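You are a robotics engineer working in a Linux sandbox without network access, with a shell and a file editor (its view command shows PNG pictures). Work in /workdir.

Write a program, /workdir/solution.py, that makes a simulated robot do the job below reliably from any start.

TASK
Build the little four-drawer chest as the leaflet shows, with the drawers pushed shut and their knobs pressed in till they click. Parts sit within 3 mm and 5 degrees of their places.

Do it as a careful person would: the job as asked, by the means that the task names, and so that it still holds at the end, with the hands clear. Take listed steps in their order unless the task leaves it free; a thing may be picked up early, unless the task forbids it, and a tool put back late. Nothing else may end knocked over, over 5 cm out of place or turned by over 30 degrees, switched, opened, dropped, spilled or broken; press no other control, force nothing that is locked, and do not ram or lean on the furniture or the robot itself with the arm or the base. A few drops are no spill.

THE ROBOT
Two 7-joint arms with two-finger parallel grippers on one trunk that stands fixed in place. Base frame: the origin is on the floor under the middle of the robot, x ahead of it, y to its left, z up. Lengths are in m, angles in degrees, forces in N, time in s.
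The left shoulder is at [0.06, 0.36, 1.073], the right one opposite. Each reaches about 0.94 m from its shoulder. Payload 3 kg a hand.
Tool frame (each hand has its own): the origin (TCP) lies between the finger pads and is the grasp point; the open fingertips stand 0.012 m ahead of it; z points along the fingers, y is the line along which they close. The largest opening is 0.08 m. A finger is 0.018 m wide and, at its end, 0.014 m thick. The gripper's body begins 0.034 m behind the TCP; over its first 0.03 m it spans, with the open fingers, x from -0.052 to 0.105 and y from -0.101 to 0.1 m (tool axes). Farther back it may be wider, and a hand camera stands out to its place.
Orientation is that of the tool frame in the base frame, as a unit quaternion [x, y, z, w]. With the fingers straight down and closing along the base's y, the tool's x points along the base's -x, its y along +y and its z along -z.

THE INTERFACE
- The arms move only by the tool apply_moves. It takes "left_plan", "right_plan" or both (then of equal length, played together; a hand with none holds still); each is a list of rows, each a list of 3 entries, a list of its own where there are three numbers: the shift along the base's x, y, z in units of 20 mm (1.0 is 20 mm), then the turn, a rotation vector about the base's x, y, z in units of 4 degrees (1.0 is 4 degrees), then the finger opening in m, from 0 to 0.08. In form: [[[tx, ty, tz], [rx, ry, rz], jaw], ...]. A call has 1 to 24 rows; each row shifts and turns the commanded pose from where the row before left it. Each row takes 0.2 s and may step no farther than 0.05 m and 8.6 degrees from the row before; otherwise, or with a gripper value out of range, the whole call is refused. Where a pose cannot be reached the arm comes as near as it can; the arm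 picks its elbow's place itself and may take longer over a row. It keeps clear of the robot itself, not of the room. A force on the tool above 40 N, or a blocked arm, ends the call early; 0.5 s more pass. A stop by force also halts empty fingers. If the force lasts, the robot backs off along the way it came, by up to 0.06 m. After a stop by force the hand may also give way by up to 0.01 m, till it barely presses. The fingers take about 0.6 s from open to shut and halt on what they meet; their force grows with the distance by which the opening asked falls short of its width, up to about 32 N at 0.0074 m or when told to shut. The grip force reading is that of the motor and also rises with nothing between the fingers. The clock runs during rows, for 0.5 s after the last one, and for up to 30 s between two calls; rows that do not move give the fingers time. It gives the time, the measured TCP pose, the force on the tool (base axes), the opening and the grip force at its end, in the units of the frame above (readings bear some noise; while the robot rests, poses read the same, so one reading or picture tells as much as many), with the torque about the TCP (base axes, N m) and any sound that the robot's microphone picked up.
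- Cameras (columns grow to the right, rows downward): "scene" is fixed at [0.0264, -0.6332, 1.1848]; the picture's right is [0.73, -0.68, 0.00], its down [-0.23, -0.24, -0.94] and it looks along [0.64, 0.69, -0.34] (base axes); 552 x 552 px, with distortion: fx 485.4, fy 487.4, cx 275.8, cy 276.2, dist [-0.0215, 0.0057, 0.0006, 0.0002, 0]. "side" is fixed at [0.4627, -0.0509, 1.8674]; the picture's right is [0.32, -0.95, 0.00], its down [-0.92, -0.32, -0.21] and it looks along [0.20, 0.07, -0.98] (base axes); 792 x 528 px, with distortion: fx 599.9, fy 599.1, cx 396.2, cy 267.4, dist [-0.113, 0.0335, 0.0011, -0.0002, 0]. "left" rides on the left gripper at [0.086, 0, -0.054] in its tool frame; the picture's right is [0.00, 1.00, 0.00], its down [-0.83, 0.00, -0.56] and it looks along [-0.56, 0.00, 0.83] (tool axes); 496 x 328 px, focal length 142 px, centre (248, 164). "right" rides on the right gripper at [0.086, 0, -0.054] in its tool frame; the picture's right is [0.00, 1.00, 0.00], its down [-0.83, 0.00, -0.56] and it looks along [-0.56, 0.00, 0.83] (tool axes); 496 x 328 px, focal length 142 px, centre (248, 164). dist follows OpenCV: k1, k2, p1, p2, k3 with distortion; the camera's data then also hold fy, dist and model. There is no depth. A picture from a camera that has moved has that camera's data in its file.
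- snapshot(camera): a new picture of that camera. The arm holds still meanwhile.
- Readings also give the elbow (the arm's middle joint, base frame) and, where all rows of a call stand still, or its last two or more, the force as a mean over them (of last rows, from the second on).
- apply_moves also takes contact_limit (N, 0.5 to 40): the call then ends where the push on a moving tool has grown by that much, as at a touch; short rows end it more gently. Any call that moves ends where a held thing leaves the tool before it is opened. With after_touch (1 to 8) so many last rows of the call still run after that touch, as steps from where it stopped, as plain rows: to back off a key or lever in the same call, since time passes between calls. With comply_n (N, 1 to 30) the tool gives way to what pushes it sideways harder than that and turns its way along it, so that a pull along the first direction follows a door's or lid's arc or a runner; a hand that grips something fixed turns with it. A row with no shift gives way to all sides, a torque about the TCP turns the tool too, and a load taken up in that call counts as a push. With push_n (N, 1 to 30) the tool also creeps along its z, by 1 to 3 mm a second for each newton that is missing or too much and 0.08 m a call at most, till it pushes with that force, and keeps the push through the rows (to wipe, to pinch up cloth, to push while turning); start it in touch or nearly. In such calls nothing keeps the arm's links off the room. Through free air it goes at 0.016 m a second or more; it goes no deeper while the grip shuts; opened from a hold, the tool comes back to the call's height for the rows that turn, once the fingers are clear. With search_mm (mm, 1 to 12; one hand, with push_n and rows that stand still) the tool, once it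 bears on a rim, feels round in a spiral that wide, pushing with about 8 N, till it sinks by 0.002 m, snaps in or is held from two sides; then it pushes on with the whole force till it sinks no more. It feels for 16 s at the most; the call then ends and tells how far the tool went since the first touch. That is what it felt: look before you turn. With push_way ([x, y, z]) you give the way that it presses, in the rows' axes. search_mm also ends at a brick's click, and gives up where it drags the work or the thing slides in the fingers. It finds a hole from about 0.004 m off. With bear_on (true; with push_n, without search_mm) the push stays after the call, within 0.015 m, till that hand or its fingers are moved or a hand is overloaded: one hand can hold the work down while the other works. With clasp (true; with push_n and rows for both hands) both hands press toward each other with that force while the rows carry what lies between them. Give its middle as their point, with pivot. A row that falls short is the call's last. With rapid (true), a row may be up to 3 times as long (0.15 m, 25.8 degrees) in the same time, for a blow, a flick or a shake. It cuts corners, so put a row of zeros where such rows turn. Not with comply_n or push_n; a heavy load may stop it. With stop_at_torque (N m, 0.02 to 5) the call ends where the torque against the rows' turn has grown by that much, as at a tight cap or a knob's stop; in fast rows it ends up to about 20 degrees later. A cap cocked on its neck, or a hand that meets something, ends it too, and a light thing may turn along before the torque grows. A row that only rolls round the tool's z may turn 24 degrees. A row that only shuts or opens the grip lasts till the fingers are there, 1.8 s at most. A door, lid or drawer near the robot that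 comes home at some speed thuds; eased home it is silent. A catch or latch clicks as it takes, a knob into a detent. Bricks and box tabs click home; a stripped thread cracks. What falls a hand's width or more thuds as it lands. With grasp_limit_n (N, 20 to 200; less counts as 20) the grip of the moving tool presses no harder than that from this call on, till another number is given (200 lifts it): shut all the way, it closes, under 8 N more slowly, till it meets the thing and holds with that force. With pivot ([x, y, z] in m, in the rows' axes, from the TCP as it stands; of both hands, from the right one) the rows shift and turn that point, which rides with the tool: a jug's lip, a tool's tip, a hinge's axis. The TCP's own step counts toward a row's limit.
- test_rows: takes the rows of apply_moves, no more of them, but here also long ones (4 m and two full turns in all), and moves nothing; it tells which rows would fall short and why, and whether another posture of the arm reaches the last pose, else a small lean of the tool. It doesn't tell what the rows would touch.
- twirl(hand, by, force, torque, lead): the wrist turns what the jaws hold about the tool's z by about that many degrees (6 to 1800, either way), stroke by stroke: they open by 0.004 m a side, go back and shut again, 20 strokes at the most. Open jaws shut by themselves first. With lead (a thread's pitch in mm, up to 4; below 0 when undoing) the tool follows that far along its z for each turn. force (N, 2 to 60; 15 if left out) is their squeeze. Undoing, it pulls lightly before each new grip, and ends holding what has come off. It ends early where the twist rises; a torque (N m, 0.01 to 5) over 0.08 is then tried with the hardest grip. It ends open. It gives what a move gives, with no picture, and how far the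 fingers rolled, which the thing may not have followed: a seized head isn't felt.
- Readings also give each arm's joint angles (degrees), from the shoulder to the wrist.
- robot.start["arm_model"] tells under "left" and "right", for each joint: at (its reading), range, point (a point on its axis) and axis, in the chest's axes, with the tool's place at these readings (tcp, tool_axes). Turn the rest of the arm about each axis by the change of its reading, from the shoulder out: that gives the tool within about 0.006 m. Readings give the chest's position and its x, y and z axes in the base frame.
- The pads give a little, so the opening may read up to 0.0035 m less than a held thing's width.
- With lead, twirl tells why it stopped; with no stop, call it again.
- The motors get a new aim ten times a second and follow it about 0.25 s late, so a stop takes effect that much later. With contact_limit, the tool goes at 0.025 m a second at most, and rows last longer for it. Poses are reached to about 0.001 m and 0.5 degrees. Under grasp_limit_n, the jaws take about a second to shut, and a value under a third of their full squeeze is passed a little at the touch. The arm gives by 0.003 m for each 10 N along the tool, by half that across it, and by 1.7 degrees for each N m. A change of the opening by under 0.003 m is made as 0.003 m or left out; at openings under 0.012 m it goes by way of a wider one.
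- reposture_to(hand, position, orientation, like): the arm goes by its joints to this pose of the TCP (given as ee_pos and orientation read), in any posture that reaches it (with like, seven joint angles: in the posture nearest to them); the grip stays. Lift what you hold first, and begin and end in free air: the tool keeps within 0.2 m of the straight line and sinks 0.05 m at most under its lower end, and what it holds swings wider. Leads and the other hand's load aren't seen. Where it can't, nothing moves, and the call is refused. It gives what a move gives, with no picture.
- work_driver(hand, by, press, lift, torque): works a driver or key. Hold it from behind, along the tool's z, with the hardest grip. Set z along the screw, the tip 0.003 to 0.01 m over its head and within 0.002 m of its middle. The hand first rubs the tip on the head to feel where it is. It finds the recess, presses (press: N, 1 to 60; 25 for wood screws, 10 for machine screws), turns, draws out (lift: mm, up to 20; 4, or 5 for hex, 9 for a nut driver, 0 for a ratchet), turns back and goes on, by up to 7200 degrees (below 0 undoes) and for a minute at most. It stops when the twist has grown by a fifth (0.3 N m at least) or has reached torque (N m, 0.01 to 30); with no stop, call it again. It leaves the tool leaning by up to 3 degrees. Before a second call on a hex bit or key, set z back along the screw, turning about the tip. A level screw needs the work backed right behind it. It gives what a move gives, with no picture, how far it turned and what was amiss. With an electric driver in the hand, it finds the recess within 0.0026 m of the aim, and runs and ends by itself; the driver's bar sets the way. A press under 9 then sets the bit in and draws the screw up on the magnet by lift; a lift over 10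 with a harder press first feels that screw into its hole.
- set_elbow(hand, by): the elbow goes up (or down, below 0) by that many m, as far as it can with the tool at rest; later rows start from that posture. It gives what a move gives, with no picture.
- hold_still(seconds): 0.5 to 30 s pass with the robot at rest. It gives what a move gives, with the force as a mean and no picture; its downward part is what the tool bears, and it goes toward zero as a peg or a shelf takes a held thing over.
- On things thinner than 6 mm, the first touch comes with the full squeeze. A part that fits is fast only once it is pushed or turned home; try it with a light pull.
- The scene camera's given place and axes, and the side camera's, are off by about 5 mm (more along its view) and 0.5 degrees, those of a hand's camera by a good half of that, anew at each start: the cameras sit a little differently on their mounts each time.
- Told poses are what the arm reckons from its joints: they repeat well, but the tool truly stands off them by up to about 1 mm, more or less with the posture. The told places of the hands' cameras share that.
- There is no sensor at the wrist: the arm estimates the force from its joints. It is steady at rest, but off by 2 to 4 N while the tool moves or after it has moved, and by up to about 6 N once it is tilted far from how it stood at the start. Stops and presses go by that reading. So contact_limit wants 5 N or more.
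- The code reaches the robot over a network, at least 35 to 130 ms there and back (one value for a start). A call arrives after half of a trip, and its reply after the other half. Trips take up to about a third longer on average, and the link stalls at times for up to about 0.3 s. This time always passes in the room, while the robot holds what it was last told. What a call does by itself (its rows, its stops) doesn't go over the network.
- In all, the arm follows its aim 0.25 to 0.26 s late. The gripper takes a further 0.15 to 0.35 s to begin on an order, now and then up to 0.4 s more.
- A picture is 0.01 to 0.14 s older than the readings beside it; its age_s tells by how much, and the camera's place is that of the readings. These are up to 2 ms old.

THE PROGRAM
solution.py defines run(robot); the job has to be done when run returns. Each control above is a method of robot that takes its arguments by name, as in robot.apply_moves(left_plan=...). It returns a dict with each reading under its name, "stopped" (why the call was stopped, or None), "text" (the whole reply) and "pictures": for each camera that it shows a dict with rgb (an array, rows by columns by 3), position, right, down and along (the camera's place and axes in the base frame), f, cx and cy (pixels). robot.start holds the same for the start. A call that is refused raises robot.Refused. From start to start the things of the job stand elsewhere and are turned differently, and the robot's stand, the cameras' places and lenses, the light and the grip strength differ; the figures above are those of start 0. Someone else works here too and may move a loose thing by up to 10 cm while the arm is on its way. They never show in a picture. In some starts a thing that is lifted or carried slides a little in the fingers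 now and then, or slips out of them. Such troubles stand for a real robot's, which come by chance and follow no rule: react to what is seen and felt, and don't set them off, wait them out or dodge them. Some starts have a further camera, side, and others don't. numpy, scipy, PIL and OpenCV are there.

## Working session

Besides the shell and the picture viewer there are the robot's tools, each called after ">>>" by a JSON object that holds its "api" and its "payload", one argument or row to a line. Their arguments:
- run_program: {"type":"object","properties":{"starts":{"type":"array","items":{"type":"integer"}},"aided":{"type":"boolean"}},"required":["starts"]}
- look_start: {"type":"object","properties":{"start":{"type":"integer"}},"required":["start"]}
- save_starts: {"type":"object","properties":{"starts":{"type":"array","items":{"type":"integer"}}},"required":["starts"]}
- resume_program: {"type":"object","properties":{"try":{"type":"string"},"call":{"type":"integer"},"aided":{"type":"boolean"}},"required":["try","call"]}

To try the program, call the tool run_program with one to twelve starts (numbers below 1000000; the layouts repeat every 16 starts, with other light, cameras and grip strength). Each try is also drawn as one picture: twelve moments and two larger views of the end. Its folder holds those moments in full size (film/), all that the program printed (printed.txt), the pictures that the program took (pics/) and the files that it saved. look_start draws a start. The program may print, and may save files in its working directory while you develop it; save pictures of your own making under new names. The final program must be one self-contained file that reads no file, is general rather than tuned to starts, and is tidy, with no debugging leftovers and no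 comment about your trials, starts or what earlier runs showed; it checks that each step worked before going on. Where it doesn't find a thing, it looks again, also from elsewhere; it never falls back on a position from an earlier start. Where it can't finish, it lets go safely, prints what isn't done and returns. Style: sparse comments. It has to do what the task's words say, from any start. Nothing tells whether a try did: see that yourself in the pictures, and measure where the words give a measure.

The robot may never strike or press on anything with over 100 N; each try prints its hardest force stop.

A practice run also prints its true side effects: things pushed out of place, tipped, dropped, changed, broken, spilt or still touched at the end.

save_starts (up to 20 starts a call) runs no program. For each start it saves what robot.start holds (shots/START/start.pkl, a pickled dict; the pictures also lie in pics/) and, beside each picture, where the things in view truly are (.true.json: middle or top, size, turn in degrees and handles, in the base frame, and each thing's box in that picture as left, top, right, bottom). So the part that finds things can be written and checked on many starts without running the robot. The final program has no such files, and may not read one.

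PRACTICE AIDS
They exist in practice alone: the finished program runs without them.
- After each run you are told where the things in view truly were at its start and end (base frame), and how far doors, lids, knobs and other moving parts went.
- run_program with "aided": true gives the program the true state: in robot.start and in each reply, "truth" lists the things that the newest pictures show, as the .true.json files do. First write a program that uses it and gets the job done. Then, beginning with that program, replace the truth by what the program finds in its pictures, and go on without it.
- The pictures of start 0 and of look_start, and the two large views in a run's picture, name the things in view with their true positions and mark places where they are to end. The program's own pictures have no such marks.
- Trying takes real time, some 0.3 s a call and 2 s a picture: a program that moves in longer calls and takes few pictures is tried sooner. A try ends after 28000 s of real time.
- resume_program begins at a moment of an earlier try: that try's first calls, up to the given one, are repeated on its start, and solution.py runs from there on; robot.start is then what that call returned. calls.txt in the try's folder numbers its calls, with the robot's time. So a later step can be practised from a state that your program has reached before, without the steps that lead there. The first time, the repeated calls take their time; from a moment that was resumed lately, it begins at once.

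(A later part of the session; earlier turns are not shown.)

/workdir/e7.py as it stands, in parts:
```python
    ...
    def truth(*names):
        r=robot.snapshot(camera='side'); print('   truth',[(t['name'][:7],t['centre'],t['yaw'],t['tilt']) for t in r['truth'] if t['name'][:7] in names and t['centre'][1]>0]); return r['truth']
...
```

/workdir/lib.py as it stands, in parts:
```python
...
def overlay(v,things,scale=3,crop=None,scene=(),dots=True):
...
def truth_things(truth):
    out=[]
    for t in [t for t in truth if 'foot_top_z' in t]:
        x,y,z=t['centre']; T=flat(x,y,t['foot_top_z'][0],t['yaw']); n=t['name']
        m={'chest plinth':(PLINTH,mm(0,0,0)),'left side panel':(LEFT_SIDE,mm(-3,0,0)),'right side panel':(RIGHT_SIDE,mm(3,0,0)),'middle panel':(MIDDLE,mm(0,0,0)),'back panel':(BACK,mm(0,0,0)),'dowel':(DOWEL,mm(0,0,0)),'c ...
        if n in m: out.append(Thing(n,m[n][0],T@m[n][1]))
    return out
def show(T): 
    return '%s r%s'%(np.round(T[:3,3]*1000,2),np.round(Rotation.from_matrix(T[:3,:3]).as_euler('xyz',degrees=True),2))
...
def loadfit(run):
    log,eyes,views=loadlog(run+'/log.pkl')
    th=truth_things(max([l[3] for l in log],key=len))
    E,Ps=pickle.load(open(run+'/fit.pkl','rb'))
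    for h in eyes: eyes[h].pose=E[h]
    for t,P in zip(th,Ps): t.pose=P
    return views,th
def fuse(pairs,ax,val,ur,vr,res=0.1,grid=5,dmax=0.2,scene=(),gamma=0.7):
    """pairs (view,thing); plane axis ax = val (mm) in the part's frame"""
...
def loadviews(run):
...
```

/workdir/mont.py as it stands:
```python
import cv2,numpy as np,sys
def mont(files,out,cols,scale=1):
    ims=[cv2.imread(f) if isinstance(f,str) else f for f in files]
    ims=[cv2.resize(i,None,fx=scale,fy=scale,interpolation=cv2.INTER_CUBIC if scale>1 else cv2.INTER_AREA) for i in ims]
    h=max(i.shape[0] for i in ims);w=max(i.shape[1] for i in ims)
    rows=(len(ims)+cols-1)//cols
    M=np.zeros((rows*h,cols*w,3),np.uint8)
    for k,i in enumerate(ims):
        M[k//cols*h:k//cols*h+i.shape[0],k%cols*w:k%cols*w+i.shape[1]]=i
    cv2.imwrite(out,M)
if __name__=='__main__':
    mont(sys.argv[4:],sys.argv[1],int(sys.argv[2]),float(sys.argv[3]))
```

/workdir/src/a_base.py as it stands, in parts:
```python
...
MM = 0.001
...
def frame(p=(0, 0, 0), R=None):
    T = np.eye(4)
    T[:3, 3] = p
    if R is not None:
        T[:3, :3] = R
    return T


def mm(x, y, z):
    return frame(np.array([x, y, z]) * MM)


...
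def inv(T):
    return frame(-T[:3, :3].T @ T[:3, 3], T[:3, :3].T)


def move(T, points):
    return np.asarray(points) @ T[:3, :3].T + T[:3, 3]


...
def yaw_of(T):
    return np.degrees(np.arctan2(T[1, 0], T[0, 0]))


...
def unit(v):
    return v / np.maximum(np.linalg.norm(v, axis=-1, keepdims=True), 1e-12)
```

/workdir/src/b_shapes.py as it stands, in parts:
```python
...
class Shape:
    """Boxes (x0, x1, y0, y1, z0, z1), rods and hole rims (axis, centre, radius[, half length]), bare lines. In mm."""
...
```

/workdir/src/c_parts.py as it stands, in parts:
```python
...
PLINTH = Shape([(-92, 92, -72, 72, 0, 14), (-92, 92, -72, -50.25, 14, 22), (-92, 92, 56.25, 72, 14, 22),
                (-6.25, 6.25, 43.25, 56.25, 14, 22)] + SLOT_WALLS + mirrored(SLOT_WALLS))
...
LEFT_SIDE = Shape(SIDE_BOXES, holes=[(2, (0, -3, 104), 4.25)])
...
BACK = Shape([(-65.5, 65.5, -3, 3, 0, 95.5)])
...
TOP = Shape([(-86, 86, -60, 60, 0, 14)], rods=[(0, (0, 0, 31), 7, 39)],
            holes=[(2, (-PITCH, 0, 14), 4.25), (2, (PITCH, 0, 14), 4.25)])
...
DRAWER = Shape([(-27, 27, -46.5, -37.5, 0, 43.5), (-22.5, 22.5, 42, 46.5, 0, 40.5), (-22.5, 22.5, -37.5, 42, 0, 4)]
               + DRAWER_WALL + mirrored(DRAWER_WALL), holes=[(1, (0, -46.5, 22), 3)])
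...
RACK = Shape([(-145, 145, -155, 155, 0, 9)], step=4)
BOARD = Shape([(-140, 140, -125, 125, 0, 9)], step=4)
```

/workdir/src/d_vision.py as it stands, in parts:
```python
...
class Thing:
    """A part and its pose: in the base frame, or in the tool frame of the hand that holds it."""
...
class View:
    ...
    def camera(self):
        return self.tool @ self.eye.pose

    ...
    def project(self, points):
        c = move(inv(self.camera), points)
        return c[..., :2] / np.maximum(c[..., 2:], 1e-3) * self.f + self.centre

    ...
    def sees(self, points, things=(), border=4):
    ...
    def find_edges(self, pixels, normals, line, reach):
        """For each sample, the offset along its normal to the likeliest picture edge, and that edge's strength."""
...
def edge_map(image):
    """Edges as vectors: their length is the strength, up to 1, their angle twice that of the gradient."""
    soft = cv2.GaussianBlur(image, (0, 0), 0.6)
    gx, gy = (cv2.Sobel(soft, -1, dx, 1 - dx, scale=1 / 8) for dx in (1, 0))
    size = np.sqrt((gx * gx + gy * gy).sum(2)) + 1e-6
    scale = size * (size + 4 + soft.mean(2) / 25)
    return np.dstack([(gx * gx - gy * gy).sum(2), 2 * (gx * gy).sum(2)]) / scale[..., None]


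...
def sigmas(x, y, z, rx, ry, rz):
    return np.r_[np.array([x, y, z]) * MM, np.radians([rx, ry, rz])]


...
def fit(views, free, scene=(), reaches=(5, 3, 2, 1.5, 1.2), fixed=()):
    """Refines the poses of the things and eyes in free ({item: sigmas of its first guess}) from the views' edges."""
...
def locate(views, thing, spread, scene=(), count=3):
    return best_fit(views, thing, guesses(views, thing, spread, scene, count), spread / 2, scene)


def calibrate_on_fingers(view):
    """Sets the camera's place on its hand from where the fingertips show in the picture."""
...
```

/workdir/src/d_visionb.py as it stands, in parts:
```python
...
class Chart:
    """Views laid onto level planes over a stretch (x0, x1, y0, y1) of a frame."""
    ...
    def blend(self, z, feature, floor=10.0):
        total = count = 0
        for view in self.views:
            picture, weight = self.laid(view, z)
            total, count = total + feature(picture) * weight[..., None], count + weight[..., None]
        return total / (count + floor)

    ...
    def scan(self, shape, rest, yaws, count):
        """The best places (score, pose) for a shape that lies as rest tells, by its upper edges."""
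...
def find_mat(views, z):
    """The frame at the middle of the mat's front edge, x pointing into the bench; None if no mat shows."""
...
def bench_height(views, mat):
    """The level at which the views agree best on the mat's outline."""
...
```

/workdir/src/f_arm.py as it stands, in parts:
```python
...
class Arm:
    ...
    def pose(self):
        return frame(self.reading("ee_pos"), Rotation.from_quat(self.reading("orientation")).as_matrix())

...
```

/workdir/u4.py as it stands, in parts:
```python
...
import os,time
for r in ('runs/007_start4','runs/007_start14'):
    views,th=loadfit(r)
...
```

```bash
cd /workdir && grep -h "^left\|^right" runs/020_start1/trace.txt | head -14; cat > u6.py <<'E'
from lib import *
import time,sys
def load(run):
    views,eyes=loadviews(run)
    for v in views[:2]: calibrate_on_fingers(v)
    mat=find_mat(views[:4],0.78); z=bench_height(views[:4],mat); mat=find_mat(views[:4],z)
    tr={(t['name'],tuple(t['centre'])):t for T in pickle.load(open(run+'/truth.pkl','rb')) for t in T}
    return views,eyes,mat,truth_things(tr.values())
if __name__=='__main__':
  ims=[]
  for s in (1,6,15):
    views,eyes,mat,th=load(f'runs/020_start{s}')
    ch=Chart(views[4:],mat,(-0.04,0.42,-0.55,0.55))
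    im=ch.blend(0.749-mat[2,3],lambda p:p); ims.append(np.ascontiguousarray(np.clip(255*(im/255)**0.7,0,255).astype(np.uint8)[::-1,::-1,::-1]))
    e=np.linalg.norm(ch.blend(0.762-mat[2,3],edge_map),axis=2); ims.append(cv2.cvtColor((e*300).clip(0,255).astype(np.uint8)[::-1,::-1].copy(),8))
    for name,sh,z,n in(('plinth',PLINTH,0,2),('top',TOP,9,2),('side',LEFT_SIDE,9,5),('back',BACK,9,2),('drawer',DRAWER,9,6),('rack',RACK,0,2),('board',BOARD,0,2)):
        t=time.time(); r=ch.scan(sh,mm(0,0,z),np.arange(0,180,3),n)
        print(s,name,'%.1fs'%(time.time()-t),*['%.2f (%.3f %.3f %d)'%(c,T[0,3],T[1,3],yaw_of(T)) for c,T in r])
  mont(ims,'v/a.png',2,1.7)
E
python3 u6.py
```

```text
right [ -7.1 -40.1   5.1 161.6   3.7  58.2  34.4]
right [ -5.7   3.2  12.  121.   -0.5  56.2  46.6]
right [ 5.5 41.7 11.1 75.2 -8.1 63.7 62.2]
right [ 19.   33.9 -13.2  88.7   8.5  58.6 118.3]
right [ 7.2 52.9 10.1 55.5 -8.3 72.  -8.9]
right [ 18.7  41.4 -11.2  79.8 -11.9  48.8  63.3]
right [  9.    8.1  -8.  127.3   1.   44.6  45. ]
right [ 14.4  15.9 -17.9 121.1 -14.3  44.8 102.3]
right [ -9.5   9.3   1.8 134.6   8.   21.6 -20. ]
right [-14.4  -1.2  -9.7 147.1  -0.5  34.2  21.1]
right [-15.1   3.4  -9.  141.    0.9  35.7 -49.8]
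right [-20.6   1.1 -17.6 150.5  -6.7  13.4  12.9]
right [-22.5  -1.1 -19.9 146.8  -0.9  34.4  73.1]
1 plinth 0.4s 0.50 (0.625 -0.444 117) 0.35 (0.473 -0.654 45)
1 top 0.4s 0.46 (0.881 -0.255 39) 0.33 (0.775 -0.150 129)
1 side 0.4s 0.42 (0.719 -0.171 39) 0.41 (0.766 -0.127 39) 0.37 (0.818 -0.089 39) 0.37 (0.758 -0.135 39) 0.34 (0.775 -0.118 42)
1 back 0.2s 0.61 (0.672 -0.233 129) 0.50 (0.375 -0.494 45)
1 drawer 0.4s 0.52 (0.487 -0.617 45) 0.48 (0.436 -0.668 45) 0.45 (0.537 -0.564 45) 0.39 (0.386 -0.719 45) 0.31 (0.752 -0.152 39) 0.25 (0.450 -0.654 42)
1 rack 0.2s 0.38 (0.799 -0.219 39) 0.28 (0.432 -0.635 -44)
1 board 0.1s 0.45 (0.431 -0.609 45) 0.34 (0.452 -0.587 45)
6 plinth 0.4s 0.47 (0.775 0.033 92) 0.36 (0.795 -0.229 92)
6 top 0.4s 0.42 (0.821 0.365 176) 0.34 (0.655 0.221 0)
6 side 0.4s 0.41 (0.633 0.285 89) 0.39 (0.631 0.335 89) 0.37 (0.629 0.347 89) 0.36 (0.643 0.219 86) 0.35 (0.655 0.219 92)
6 back 0.2s 0.55 (0.651 0.209 176) 0.51 (0.617 -0.191 92)
6 drawer 0.4s 0.53 (0.777 -0.195 92) 0.51 (0.777 -0.267 92) 0.46 (0.775 -0.125 92) 0.41 (0.781 -0.337 92) 0.30 (0.635 0.321 86) 0.30 (0.777 -0.317 92)
6 rack 0.2s 0.30 (0.715 0.309 89) 0.26 (0.699 0.047 89)
6 board 0.1s 0.38 (0.731 -0.229 89) 0.29 (0.729 -0.195 89)
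15 plinth 0.4s 0.49 (0.836 -0.006 90) 0.38 (0.830 -0.282 96)
15 top 0.4s 0.48 (0.835 0.314 87) 0.36 (0.686 0.186 177)
15 side 0.4s 0.44 (0.667 0.248 90) 0.39 (0.665 0.312 90) 0.35 (0.674 0.182 87) 0.34 (0.667 0.302 90) 0.34 (0.669 0.378 87)
15 back 0.2s 0.59 (0.682 0.172 177) 0.52 (0.708 0.170 174)
15 drawer 0.4s 0.56 (0.819 -0.244 96) 0.51 (0.830 -0.316 96) 0.46 (0.807 -0.174 96) 0.41 (0.836 -0.388 96) 0.32 (0.826 -0.370 96) 0.30 (0.667 0.276 87)
15 rack 0.2s 0.34 (0.749 0.274 90) 0.32 (0.804 -0.290 96)
15 board 0.1s 0.41 (0.772 -0.288 96) 0.32 (0.769 -0.260 96)
```

View /workdir/v/a.png

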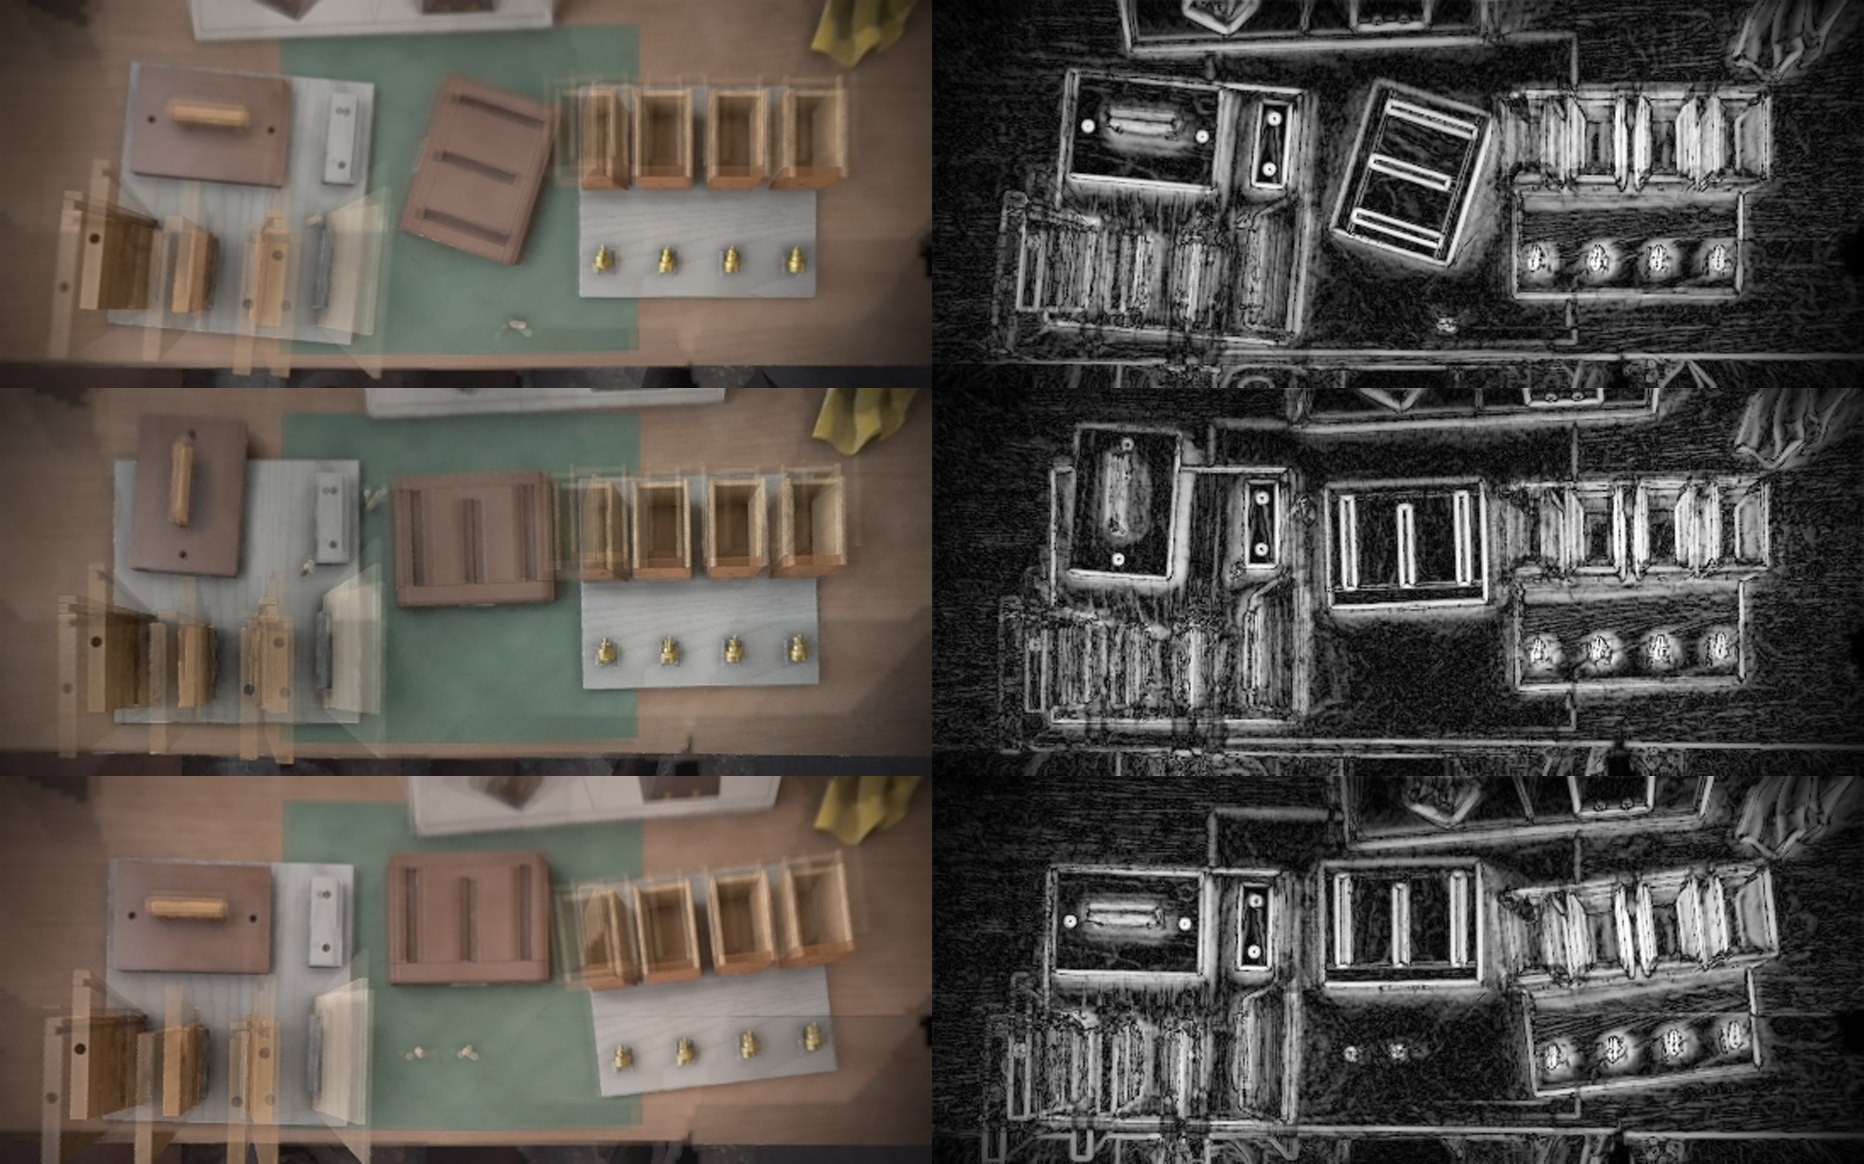

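```bash
cd /workdir && sed -i 's|scale = size \* (size + 4 + soft.mean(2) / 25)|scale = size * (size + 7 + soft.mean(2) / 14)|' src/d_vision.py && cat > u7.py <<'E'
from u6 import *
pairs=[];pb=[];allth=[]
for s in (1,6,15,5):
    views,eyes,mat,th=load(f'runs/020_start{s}'); D={t.name:t for t in th}
    ds=[t for t in th if t.name=='small drawer']; ks=[t for t in th if t.name=='drawer knob']
    rack=Thing('rack',RACK,D['middle panel'].pose@mm(35,85,-9)); board=Thing('board',BOARD,frame(np.mean([d.pose[:3,3] for d in ds],0),ds[0].pose[:3,:3])@mm(0,-52,-9))
    V=views[4:]
    for t in (rack,board): locate(V,t,sigmas(12,12,0,0,0,1),th)
    fr={t:sigmas(.5,.5,.1,0,0,.3) for t in th}; fr.update({t:sigmas(2,2,0.1,0,0,1) for t in(rack,board)}); fr.update({e:sigmas(1,1,1,.3,.3,.3) for e in eyes.values()})
    t0=time.time(); fit(V,fr,reaches=(3,2,1.2)); print(s,round(time.time()-t0,1),[(t.name[:4],round(t.match,2),t.count) for t in th+[rack,board]])
    for n in('left side panel','middle panel','right side panel','back panel'): print('  ',n[:5],show(inv(rack.pose)@D[n].pose))
    print('   d',[np.round((inv(board.pose)@d.pose)[:3,3]*1000).tolist() for d in ds+ks])
    pairs+=[(v,rack,th) for v in V]; pb+=[(v,board,th) for v in V]
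ims=[]
def fz(P,*a,**k):
    th=P[0][2]; return fuse([(v,t) for v,t,_ in P],*a,dmax=0.4,scene=[t for t in th if 'knob' not in t.name],**k)
P=pairs[11:22]
ims=[fz(P,2,z,(-150,150),(-160,160),res=0.5,grid=20) for z in (9,25,35)]+[fz(pb[11:22],2,12,(-150,150),(-160,160),res=0.5,grid=20)]
mont(ims,'v/a.png',2,1.3)
E
python3 u7.py
```

```text
1 1.5 [('ches', np.float64(0.93), 5641), ('left', np.float64(0.81), 878), ('righ', np.float64(0.92), 1136), ('midd', np.float64(0.82), 531), ('back', np.float64(0.78), 1265), ('dowe', np.float64(0.64), 117), ('dowe', np.float64(0.68), 291), ('ches', np.float64(0.82), 3388), ('smal', np.float64(0.88), 2385), ('smal', np.float64(0.87), 1678), ('smal', np.float64(0.9), 1643), ('smal', np.float64(0.87), 1273), ('draw', np.float64(0.6), 330), ('draw', np.float64(0.7), 413), ('draw', np.float64(0.66), 323), ('draw', np.float64(0.63), 249), ('rack', np.float64(0.76), 1514), ('boar', np.float64(0.62), 1234)]
   left  [-98.46 -82.47   9.1 ] r[0.   0.   0.22]
   middl [-33.58 -85.     9.12] r[0.   0.   0.15]
   right [ 31.84 -81.94   9.17] r[0.  0.  0.1]
   back  [106.39 -70.1    8.99] r[ 0.   -0.   90.05]
   d [[-111.0, 47.0, 9.0], [-38.0, 47.0, 9.0], [35.0, 47.0, 9.0], [108.0, 47.0, 9.0], [-111.0, -79.0, 18.0], [-38.0, -79.0, 18.0], [35.0, -79.0, 18.0], [109.0, -79.0, 18.0]]
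6 1.5 [('ches', np.float64(0.93), 5781), ('left', np.float64(0.9), 760), ('righ', np.float64(0.95), 980), ('midd', np.float64(0.87), 538), ('back', np.float64(0.91), 956), ('dowe', np.float64(0.73), 423), ('dowe', np.float64(0.82), 286), ('ches', np.float64(0.88), 2931), ('smal', np.float64(0.73), 2283), ('smal', np.float64(0.89), 1751), ('smal', np.float64(0.91), 1807), ('smal', np.float64(0.87), 1396), ('draw', np.float64(0.79), 328), ('draw', np.float64(0.77), 408), ('draw', np.float64(0.65), 305), ('draw', np.float64(0.71), 242), ('rack', np.float64(0.82), 1328), ('boar', np.float64(0.77), 1211)]
   left  [-99.09 -82.67   9.04] r[0.   0.   0.22]
   middl [-34.13 -85.45   9.05] r[0.   0.   0.01]
   right [ 31.48 -82.14   9.2 ] r[0.   0.   0.22]
   back  [106.26 -70.07   8.99] r[ 0.   -0.   90.04]
   d [[-111.0, 47.0, 9.0], [-37.0, 47.0, 9.0], [36.0, 47.0, 9.0], [110.0, 47.0, 9.0], [-110.0, -79.0, 18.0], [-38.0, -79.0, 18.0], [34.0, -79.0, 18.0], [108.0, -78.0, 18.0]]
15 1.3 [('ches', np.float64(0.93), 6194), ('left', np.float64(0.85), 723), ('righ', np.float64(0.96), 1047), ('midd', np.float64(0.95), 471), ('back', np.float64(0.76), 1229), ('dowe', np.float64(0.81), 343), ('dowe', np.float64(0.86), 242), ('ches', np.float64(0.81), 3114), ('smal', np.float64(0.86), 2031), ('smal', np.float64(0.92), 1642), ('smal', np.float64(0.92), 1617), ('smal', np.float64(0.9), 1199), ('draw', np.float64(0.81), 295), ('draw', np.float64(0.7), 376), ('draw', np.float64(0.65), 301), ('draw', np.float64(0.59), 212), ('rack', np.float64(0.85), 1546), ('boar', np.float64(0.73), 1376)]
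   left  [-98.93 -82.13   9.25] r[ 0.   -0.    0.04]
   middl [-34.13 -85.02   9.24] r[ 0.   -0.    0.06]
   right [ 31.4  -81.96   9.42] r[ 0.   -0.    0.14]
   back  [106.21 -69.99   9.08] r[-0.   -0.   90.08]
   d [[-111.0, 47.0, 9.0], [-38.0, 47.0, 9.0], [36.0, 47.0, 9.0], [109.0, 46.0, 9.0], [-111.0, -79.0, 18.0], [-38.0, -79.0, 18.0], [34.0, -79.0, 18.0], [108.0, -79.0, 18.0]]
5 1.4 [('ches', np.float64(0.93), 6323), ('left', np.float64(0.87), 739), ('righ', np.float64(0.95), 1024), ('midd', np.float64(0.91), 638), ('back', np.float64(0.75), 1264), ('dowe', np.float64(0.82), 345), ('dowe', np.float64(0.78), 297), ('ches', np.float64(0.87), 2970), ('smal', np.float64(0.86), 2346), ('smal', np.float64(0.79), 1726), ('smal', np.float64(0.79), 1840), ('smal', np.float64(0.75), 1362), ('draw', np.float64(0.68), 333), ('draw', np.float64(0.69), 414), ('draw', np.float64(0.69), 323), ('draw', np.float64(0.59), 248), ('rack', np.float64(0.78), 1148), ('boar', np.float64(0.75), 1222)]
   left  [-98.45 -82.49   9.08] r[0.   0.   0.19]
   middl [-33.44 -85.27   9.06] r[0.   0.   0.05]
   right [ 31.7  -82.13   9.23] r[0.   0.   0.16]
   back  [106.46 -70.06   8.98] r[ 0.   -0.   90.06]
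   d [[-110.0, 47.0, 9.0], [-36.0, 47.0, 9.0], [37.0, 47.0, 9.0], [111.0, 47.0, 9.0], [-110.0, -79.0, 18.0], [-37.0, -79.0, 18.0], [36.0, -79.0, 18.0], [109.0, -79.0, 18.0]]
```

View /workdir/v/a.png

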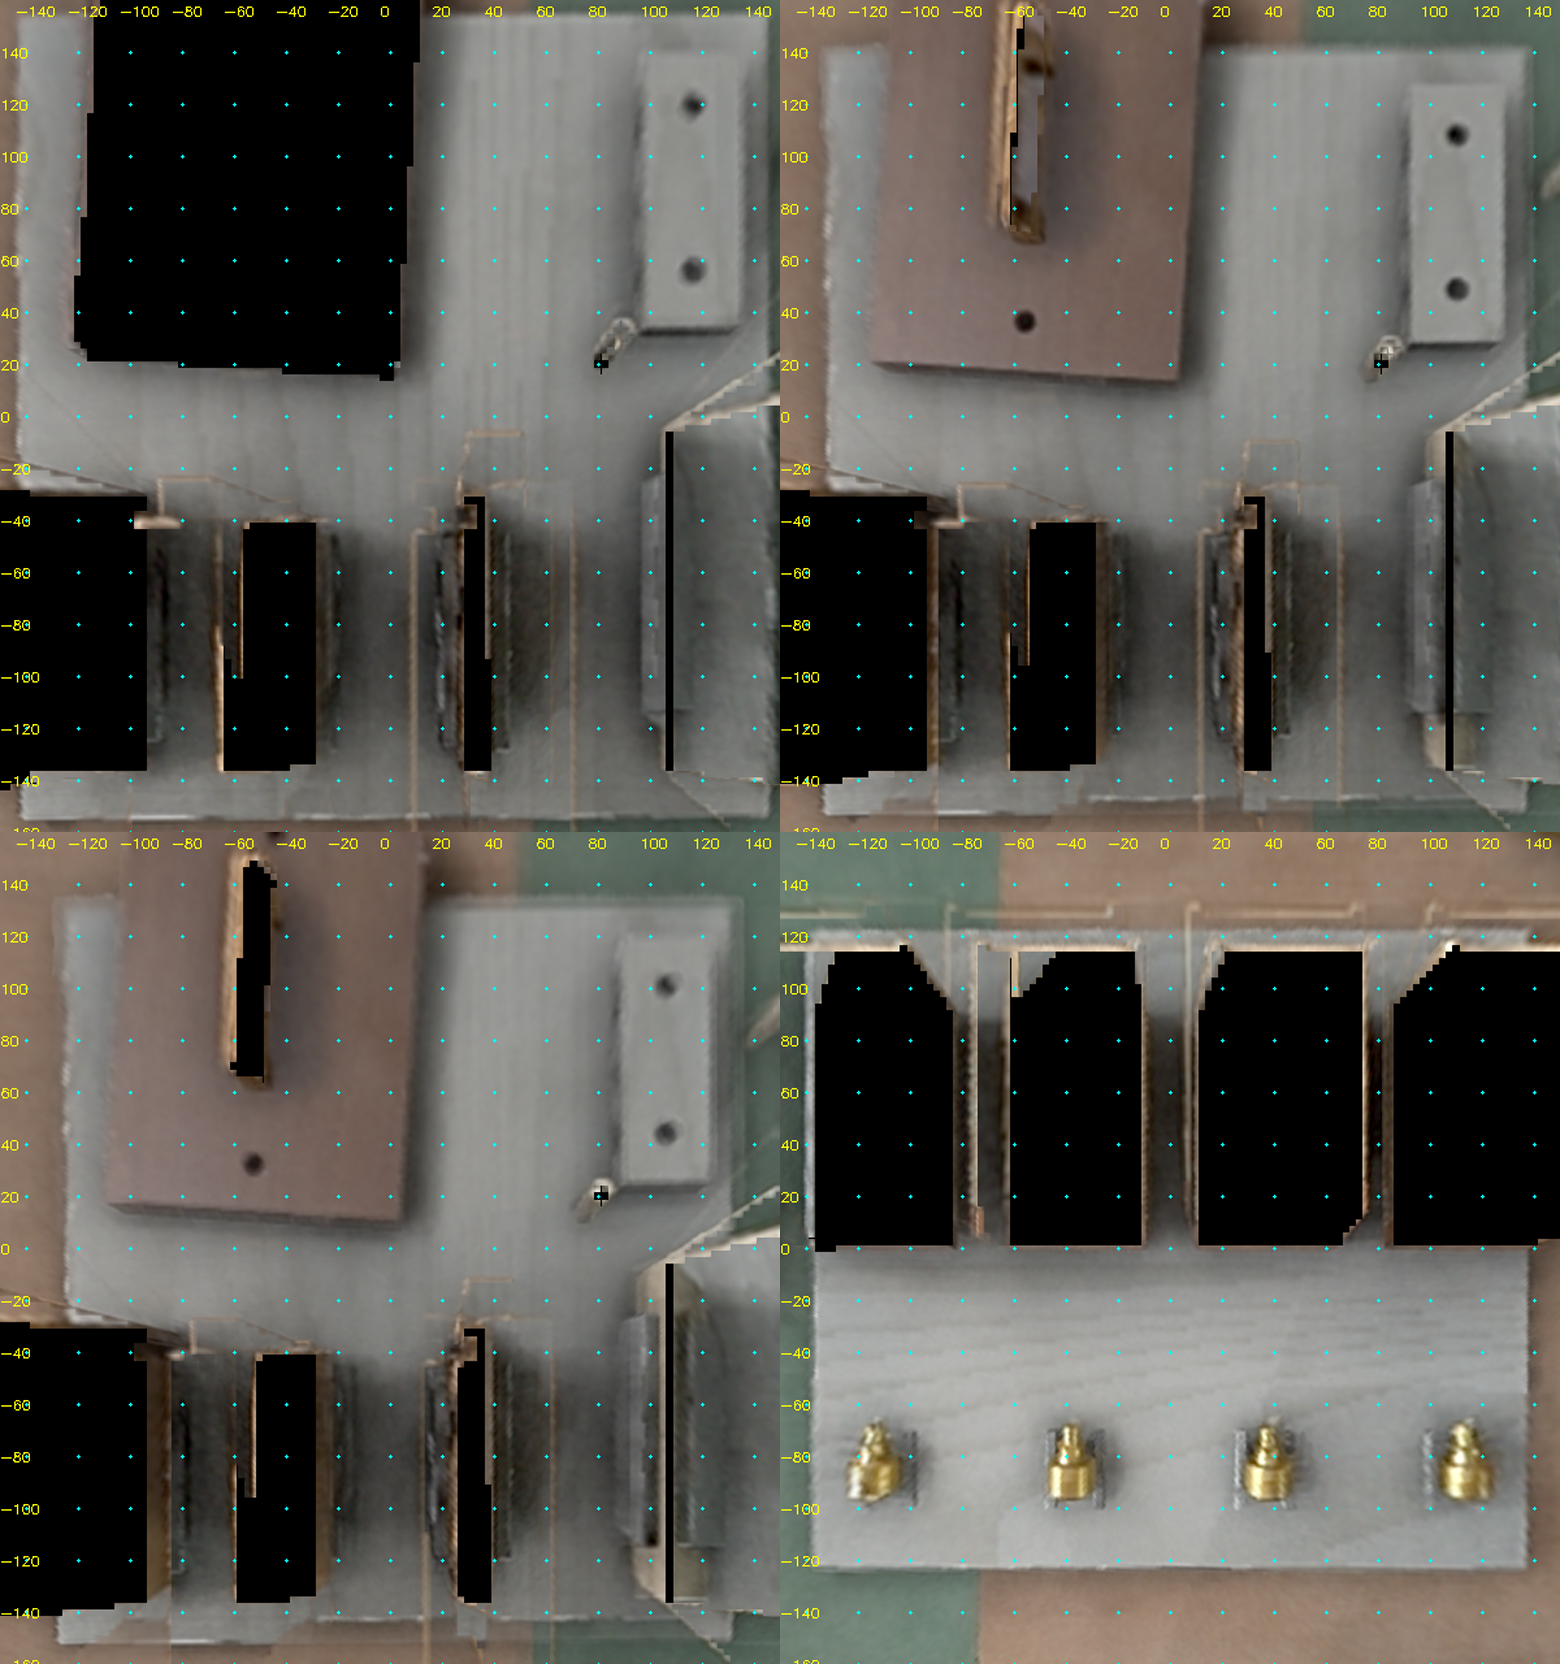

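```bash
cd /workdir && cat > u8.py <<'E'
from u6 import *
data=[];datab=[]
sets=[]
for s in (1,6,15,5):
    views,eyes,mat,th=load(f'runs/020_start{s}'); sets.append((views[4:],eyes,th))
for r in ('runs/007_start4','runs/007_start14'):
    v,th=loadfit(r); sets.append((v[2:],{x.eye.hand:x.eye for x in v},th))
for V,eyes,th in sets:
    D={t.name:t for t in th}; ds=[t for t in th if t.name=='small drawer']
    fr={t:sigmas(.5,.5,.1,0,0,.3) for t in th}; fr.update({e:sigmas(1,1,1,.3,.3,.3) for e in eyes.values()}); fit(V,fr,reaches=(3,2,1.2))
    rack=D['middle panel'].pose@mm(34,85,-9); board=frame(np.mean([d.pose[:3,3] for d in ds],0),ds[0].pose[:3,:3])@mm(0,-47,-9)
    data+=[(v,rack,th) for v in V if np.linalg.norm(v.camera[:3,3]-rack[:3,3])<0.35]; datab+=[(v,board,th) for v in V if np.linalg.norm(v.camera[:3,3]-board[:3,3])<0.35]
from scipy.optimize import least_squares
def edges(b):
    x0,x1,y0,y1,z=b; t=np.linspace(.1,.9,10)[:,None]; c=np.array([(x0,y0,z),(x1,y0,z),(x1,y1,z),(x0,y1,z)])*MM
    return np.vstack([c[i]+t*(c[(i+1)%4]-c[i]) for i in range(4)]),np.repeat([unit(c[(i+1)%4]-c[i]) for i in range(4)],10,0),np.repeat(range(4),10)
def fitbox(data,b,name):
    b=np.array(b,float)
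    for reach in (3,2,1.5):
        obs=[]
        for v,T,th in data:
            P,tg,l=edges(b); k=v.sees(move(T,P),th)
            if k.sum()<3: continue
            px=v.project(move(T,P[k])); n=unit(v.project(move(T,P[k]+MM*tg[k]))-px)[:,::-1]*[1,-1]; o,s=v.find_edges(px,n,l[k],reach); obs.append((v,T,k,px+o[:,None]*n,n,np.clip((s-3)/15,0,1)))
        res=lambda q:np.concatenate([((v.project(move(T,edges(q)[0][k]))-t)*n).sum(1)*w for v,T,k,t,n,w in obs]+[(q-b)*.1])
        r=least_squares(res,b,loss='cauchy',f_scale=0.5); b=r.x
    print(name,np.round(b,1),round(np.mean(np.abs(r.fun)),2))
fitbox(data,(-145,145,-155,155,9),'rack'); fitbox(data,(92,127,29,127,24),'block')
for z in (25,30,35,40):
    fitbox(data,(97,102.5,-115,-25,z),'backrail'); fitbox(data,(17,24,-122,-42,z),'siderail')
fitbox(datab,(-138,138,-123,123,9),'board'); fitbox(datab,(36.5+9.5,36.5+12.5,-97,-71,13),'cradle')
v,T,th=[d for d in data if d[0] in sets[4][0]][3]
rk=Thing('r',Shape([(-145,145,-155,155,0,9),(92,127,29,127,9,24),(97,102.5,-115,-25,9,35),(110,115.5,-115,-25,9,35)]+[(x+a,x+b,-122,-42,9,35) for x in(-99,-34,31.5) for a,b in((-13,-7),(7,13))]),T)
mont([overlay(d[0],[rk],3,(100,400,0,230),d[2]) for d in [d for d in data if d[0] in sets[4][0]][2:6]],'v/a.png',2,1)
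E
python3 u8.py
```

```text
rack [-143.3  145.  -155.2  154.7    8.1] 0.36
block [ 93.6 129.8  29.9 130.5  20.6] 0.32
backrail [  95.9   98.2 -115.1  -25.1   35.4] 0.45
siderail [  16.8   24.7 -124.2  -43.8   21.1] 0.38
backrail [  96.   103.4 -115.2  -24.9   35.3] 0.37
siderail [  16.5   23.5 -123.5  -42.6   24.7] 0.46
backrail [  98.1  103.2 -115.1  -25.2   35.7] 0.29
siderail [  16.2   25.8 -122.8  -42.2   34.6] 0.45
backrail [  98.1  103.2 -115.1  -25.2   35.7] 0.29
siderail [  16.9   24.5 -122.4  -42.2   38.5] 0.5
board [-138.3  138.1 -122.8  124.     9.2] 0.42
cradle [ 48.   48.  -97.2 -69.8  10.8] 0.53
```

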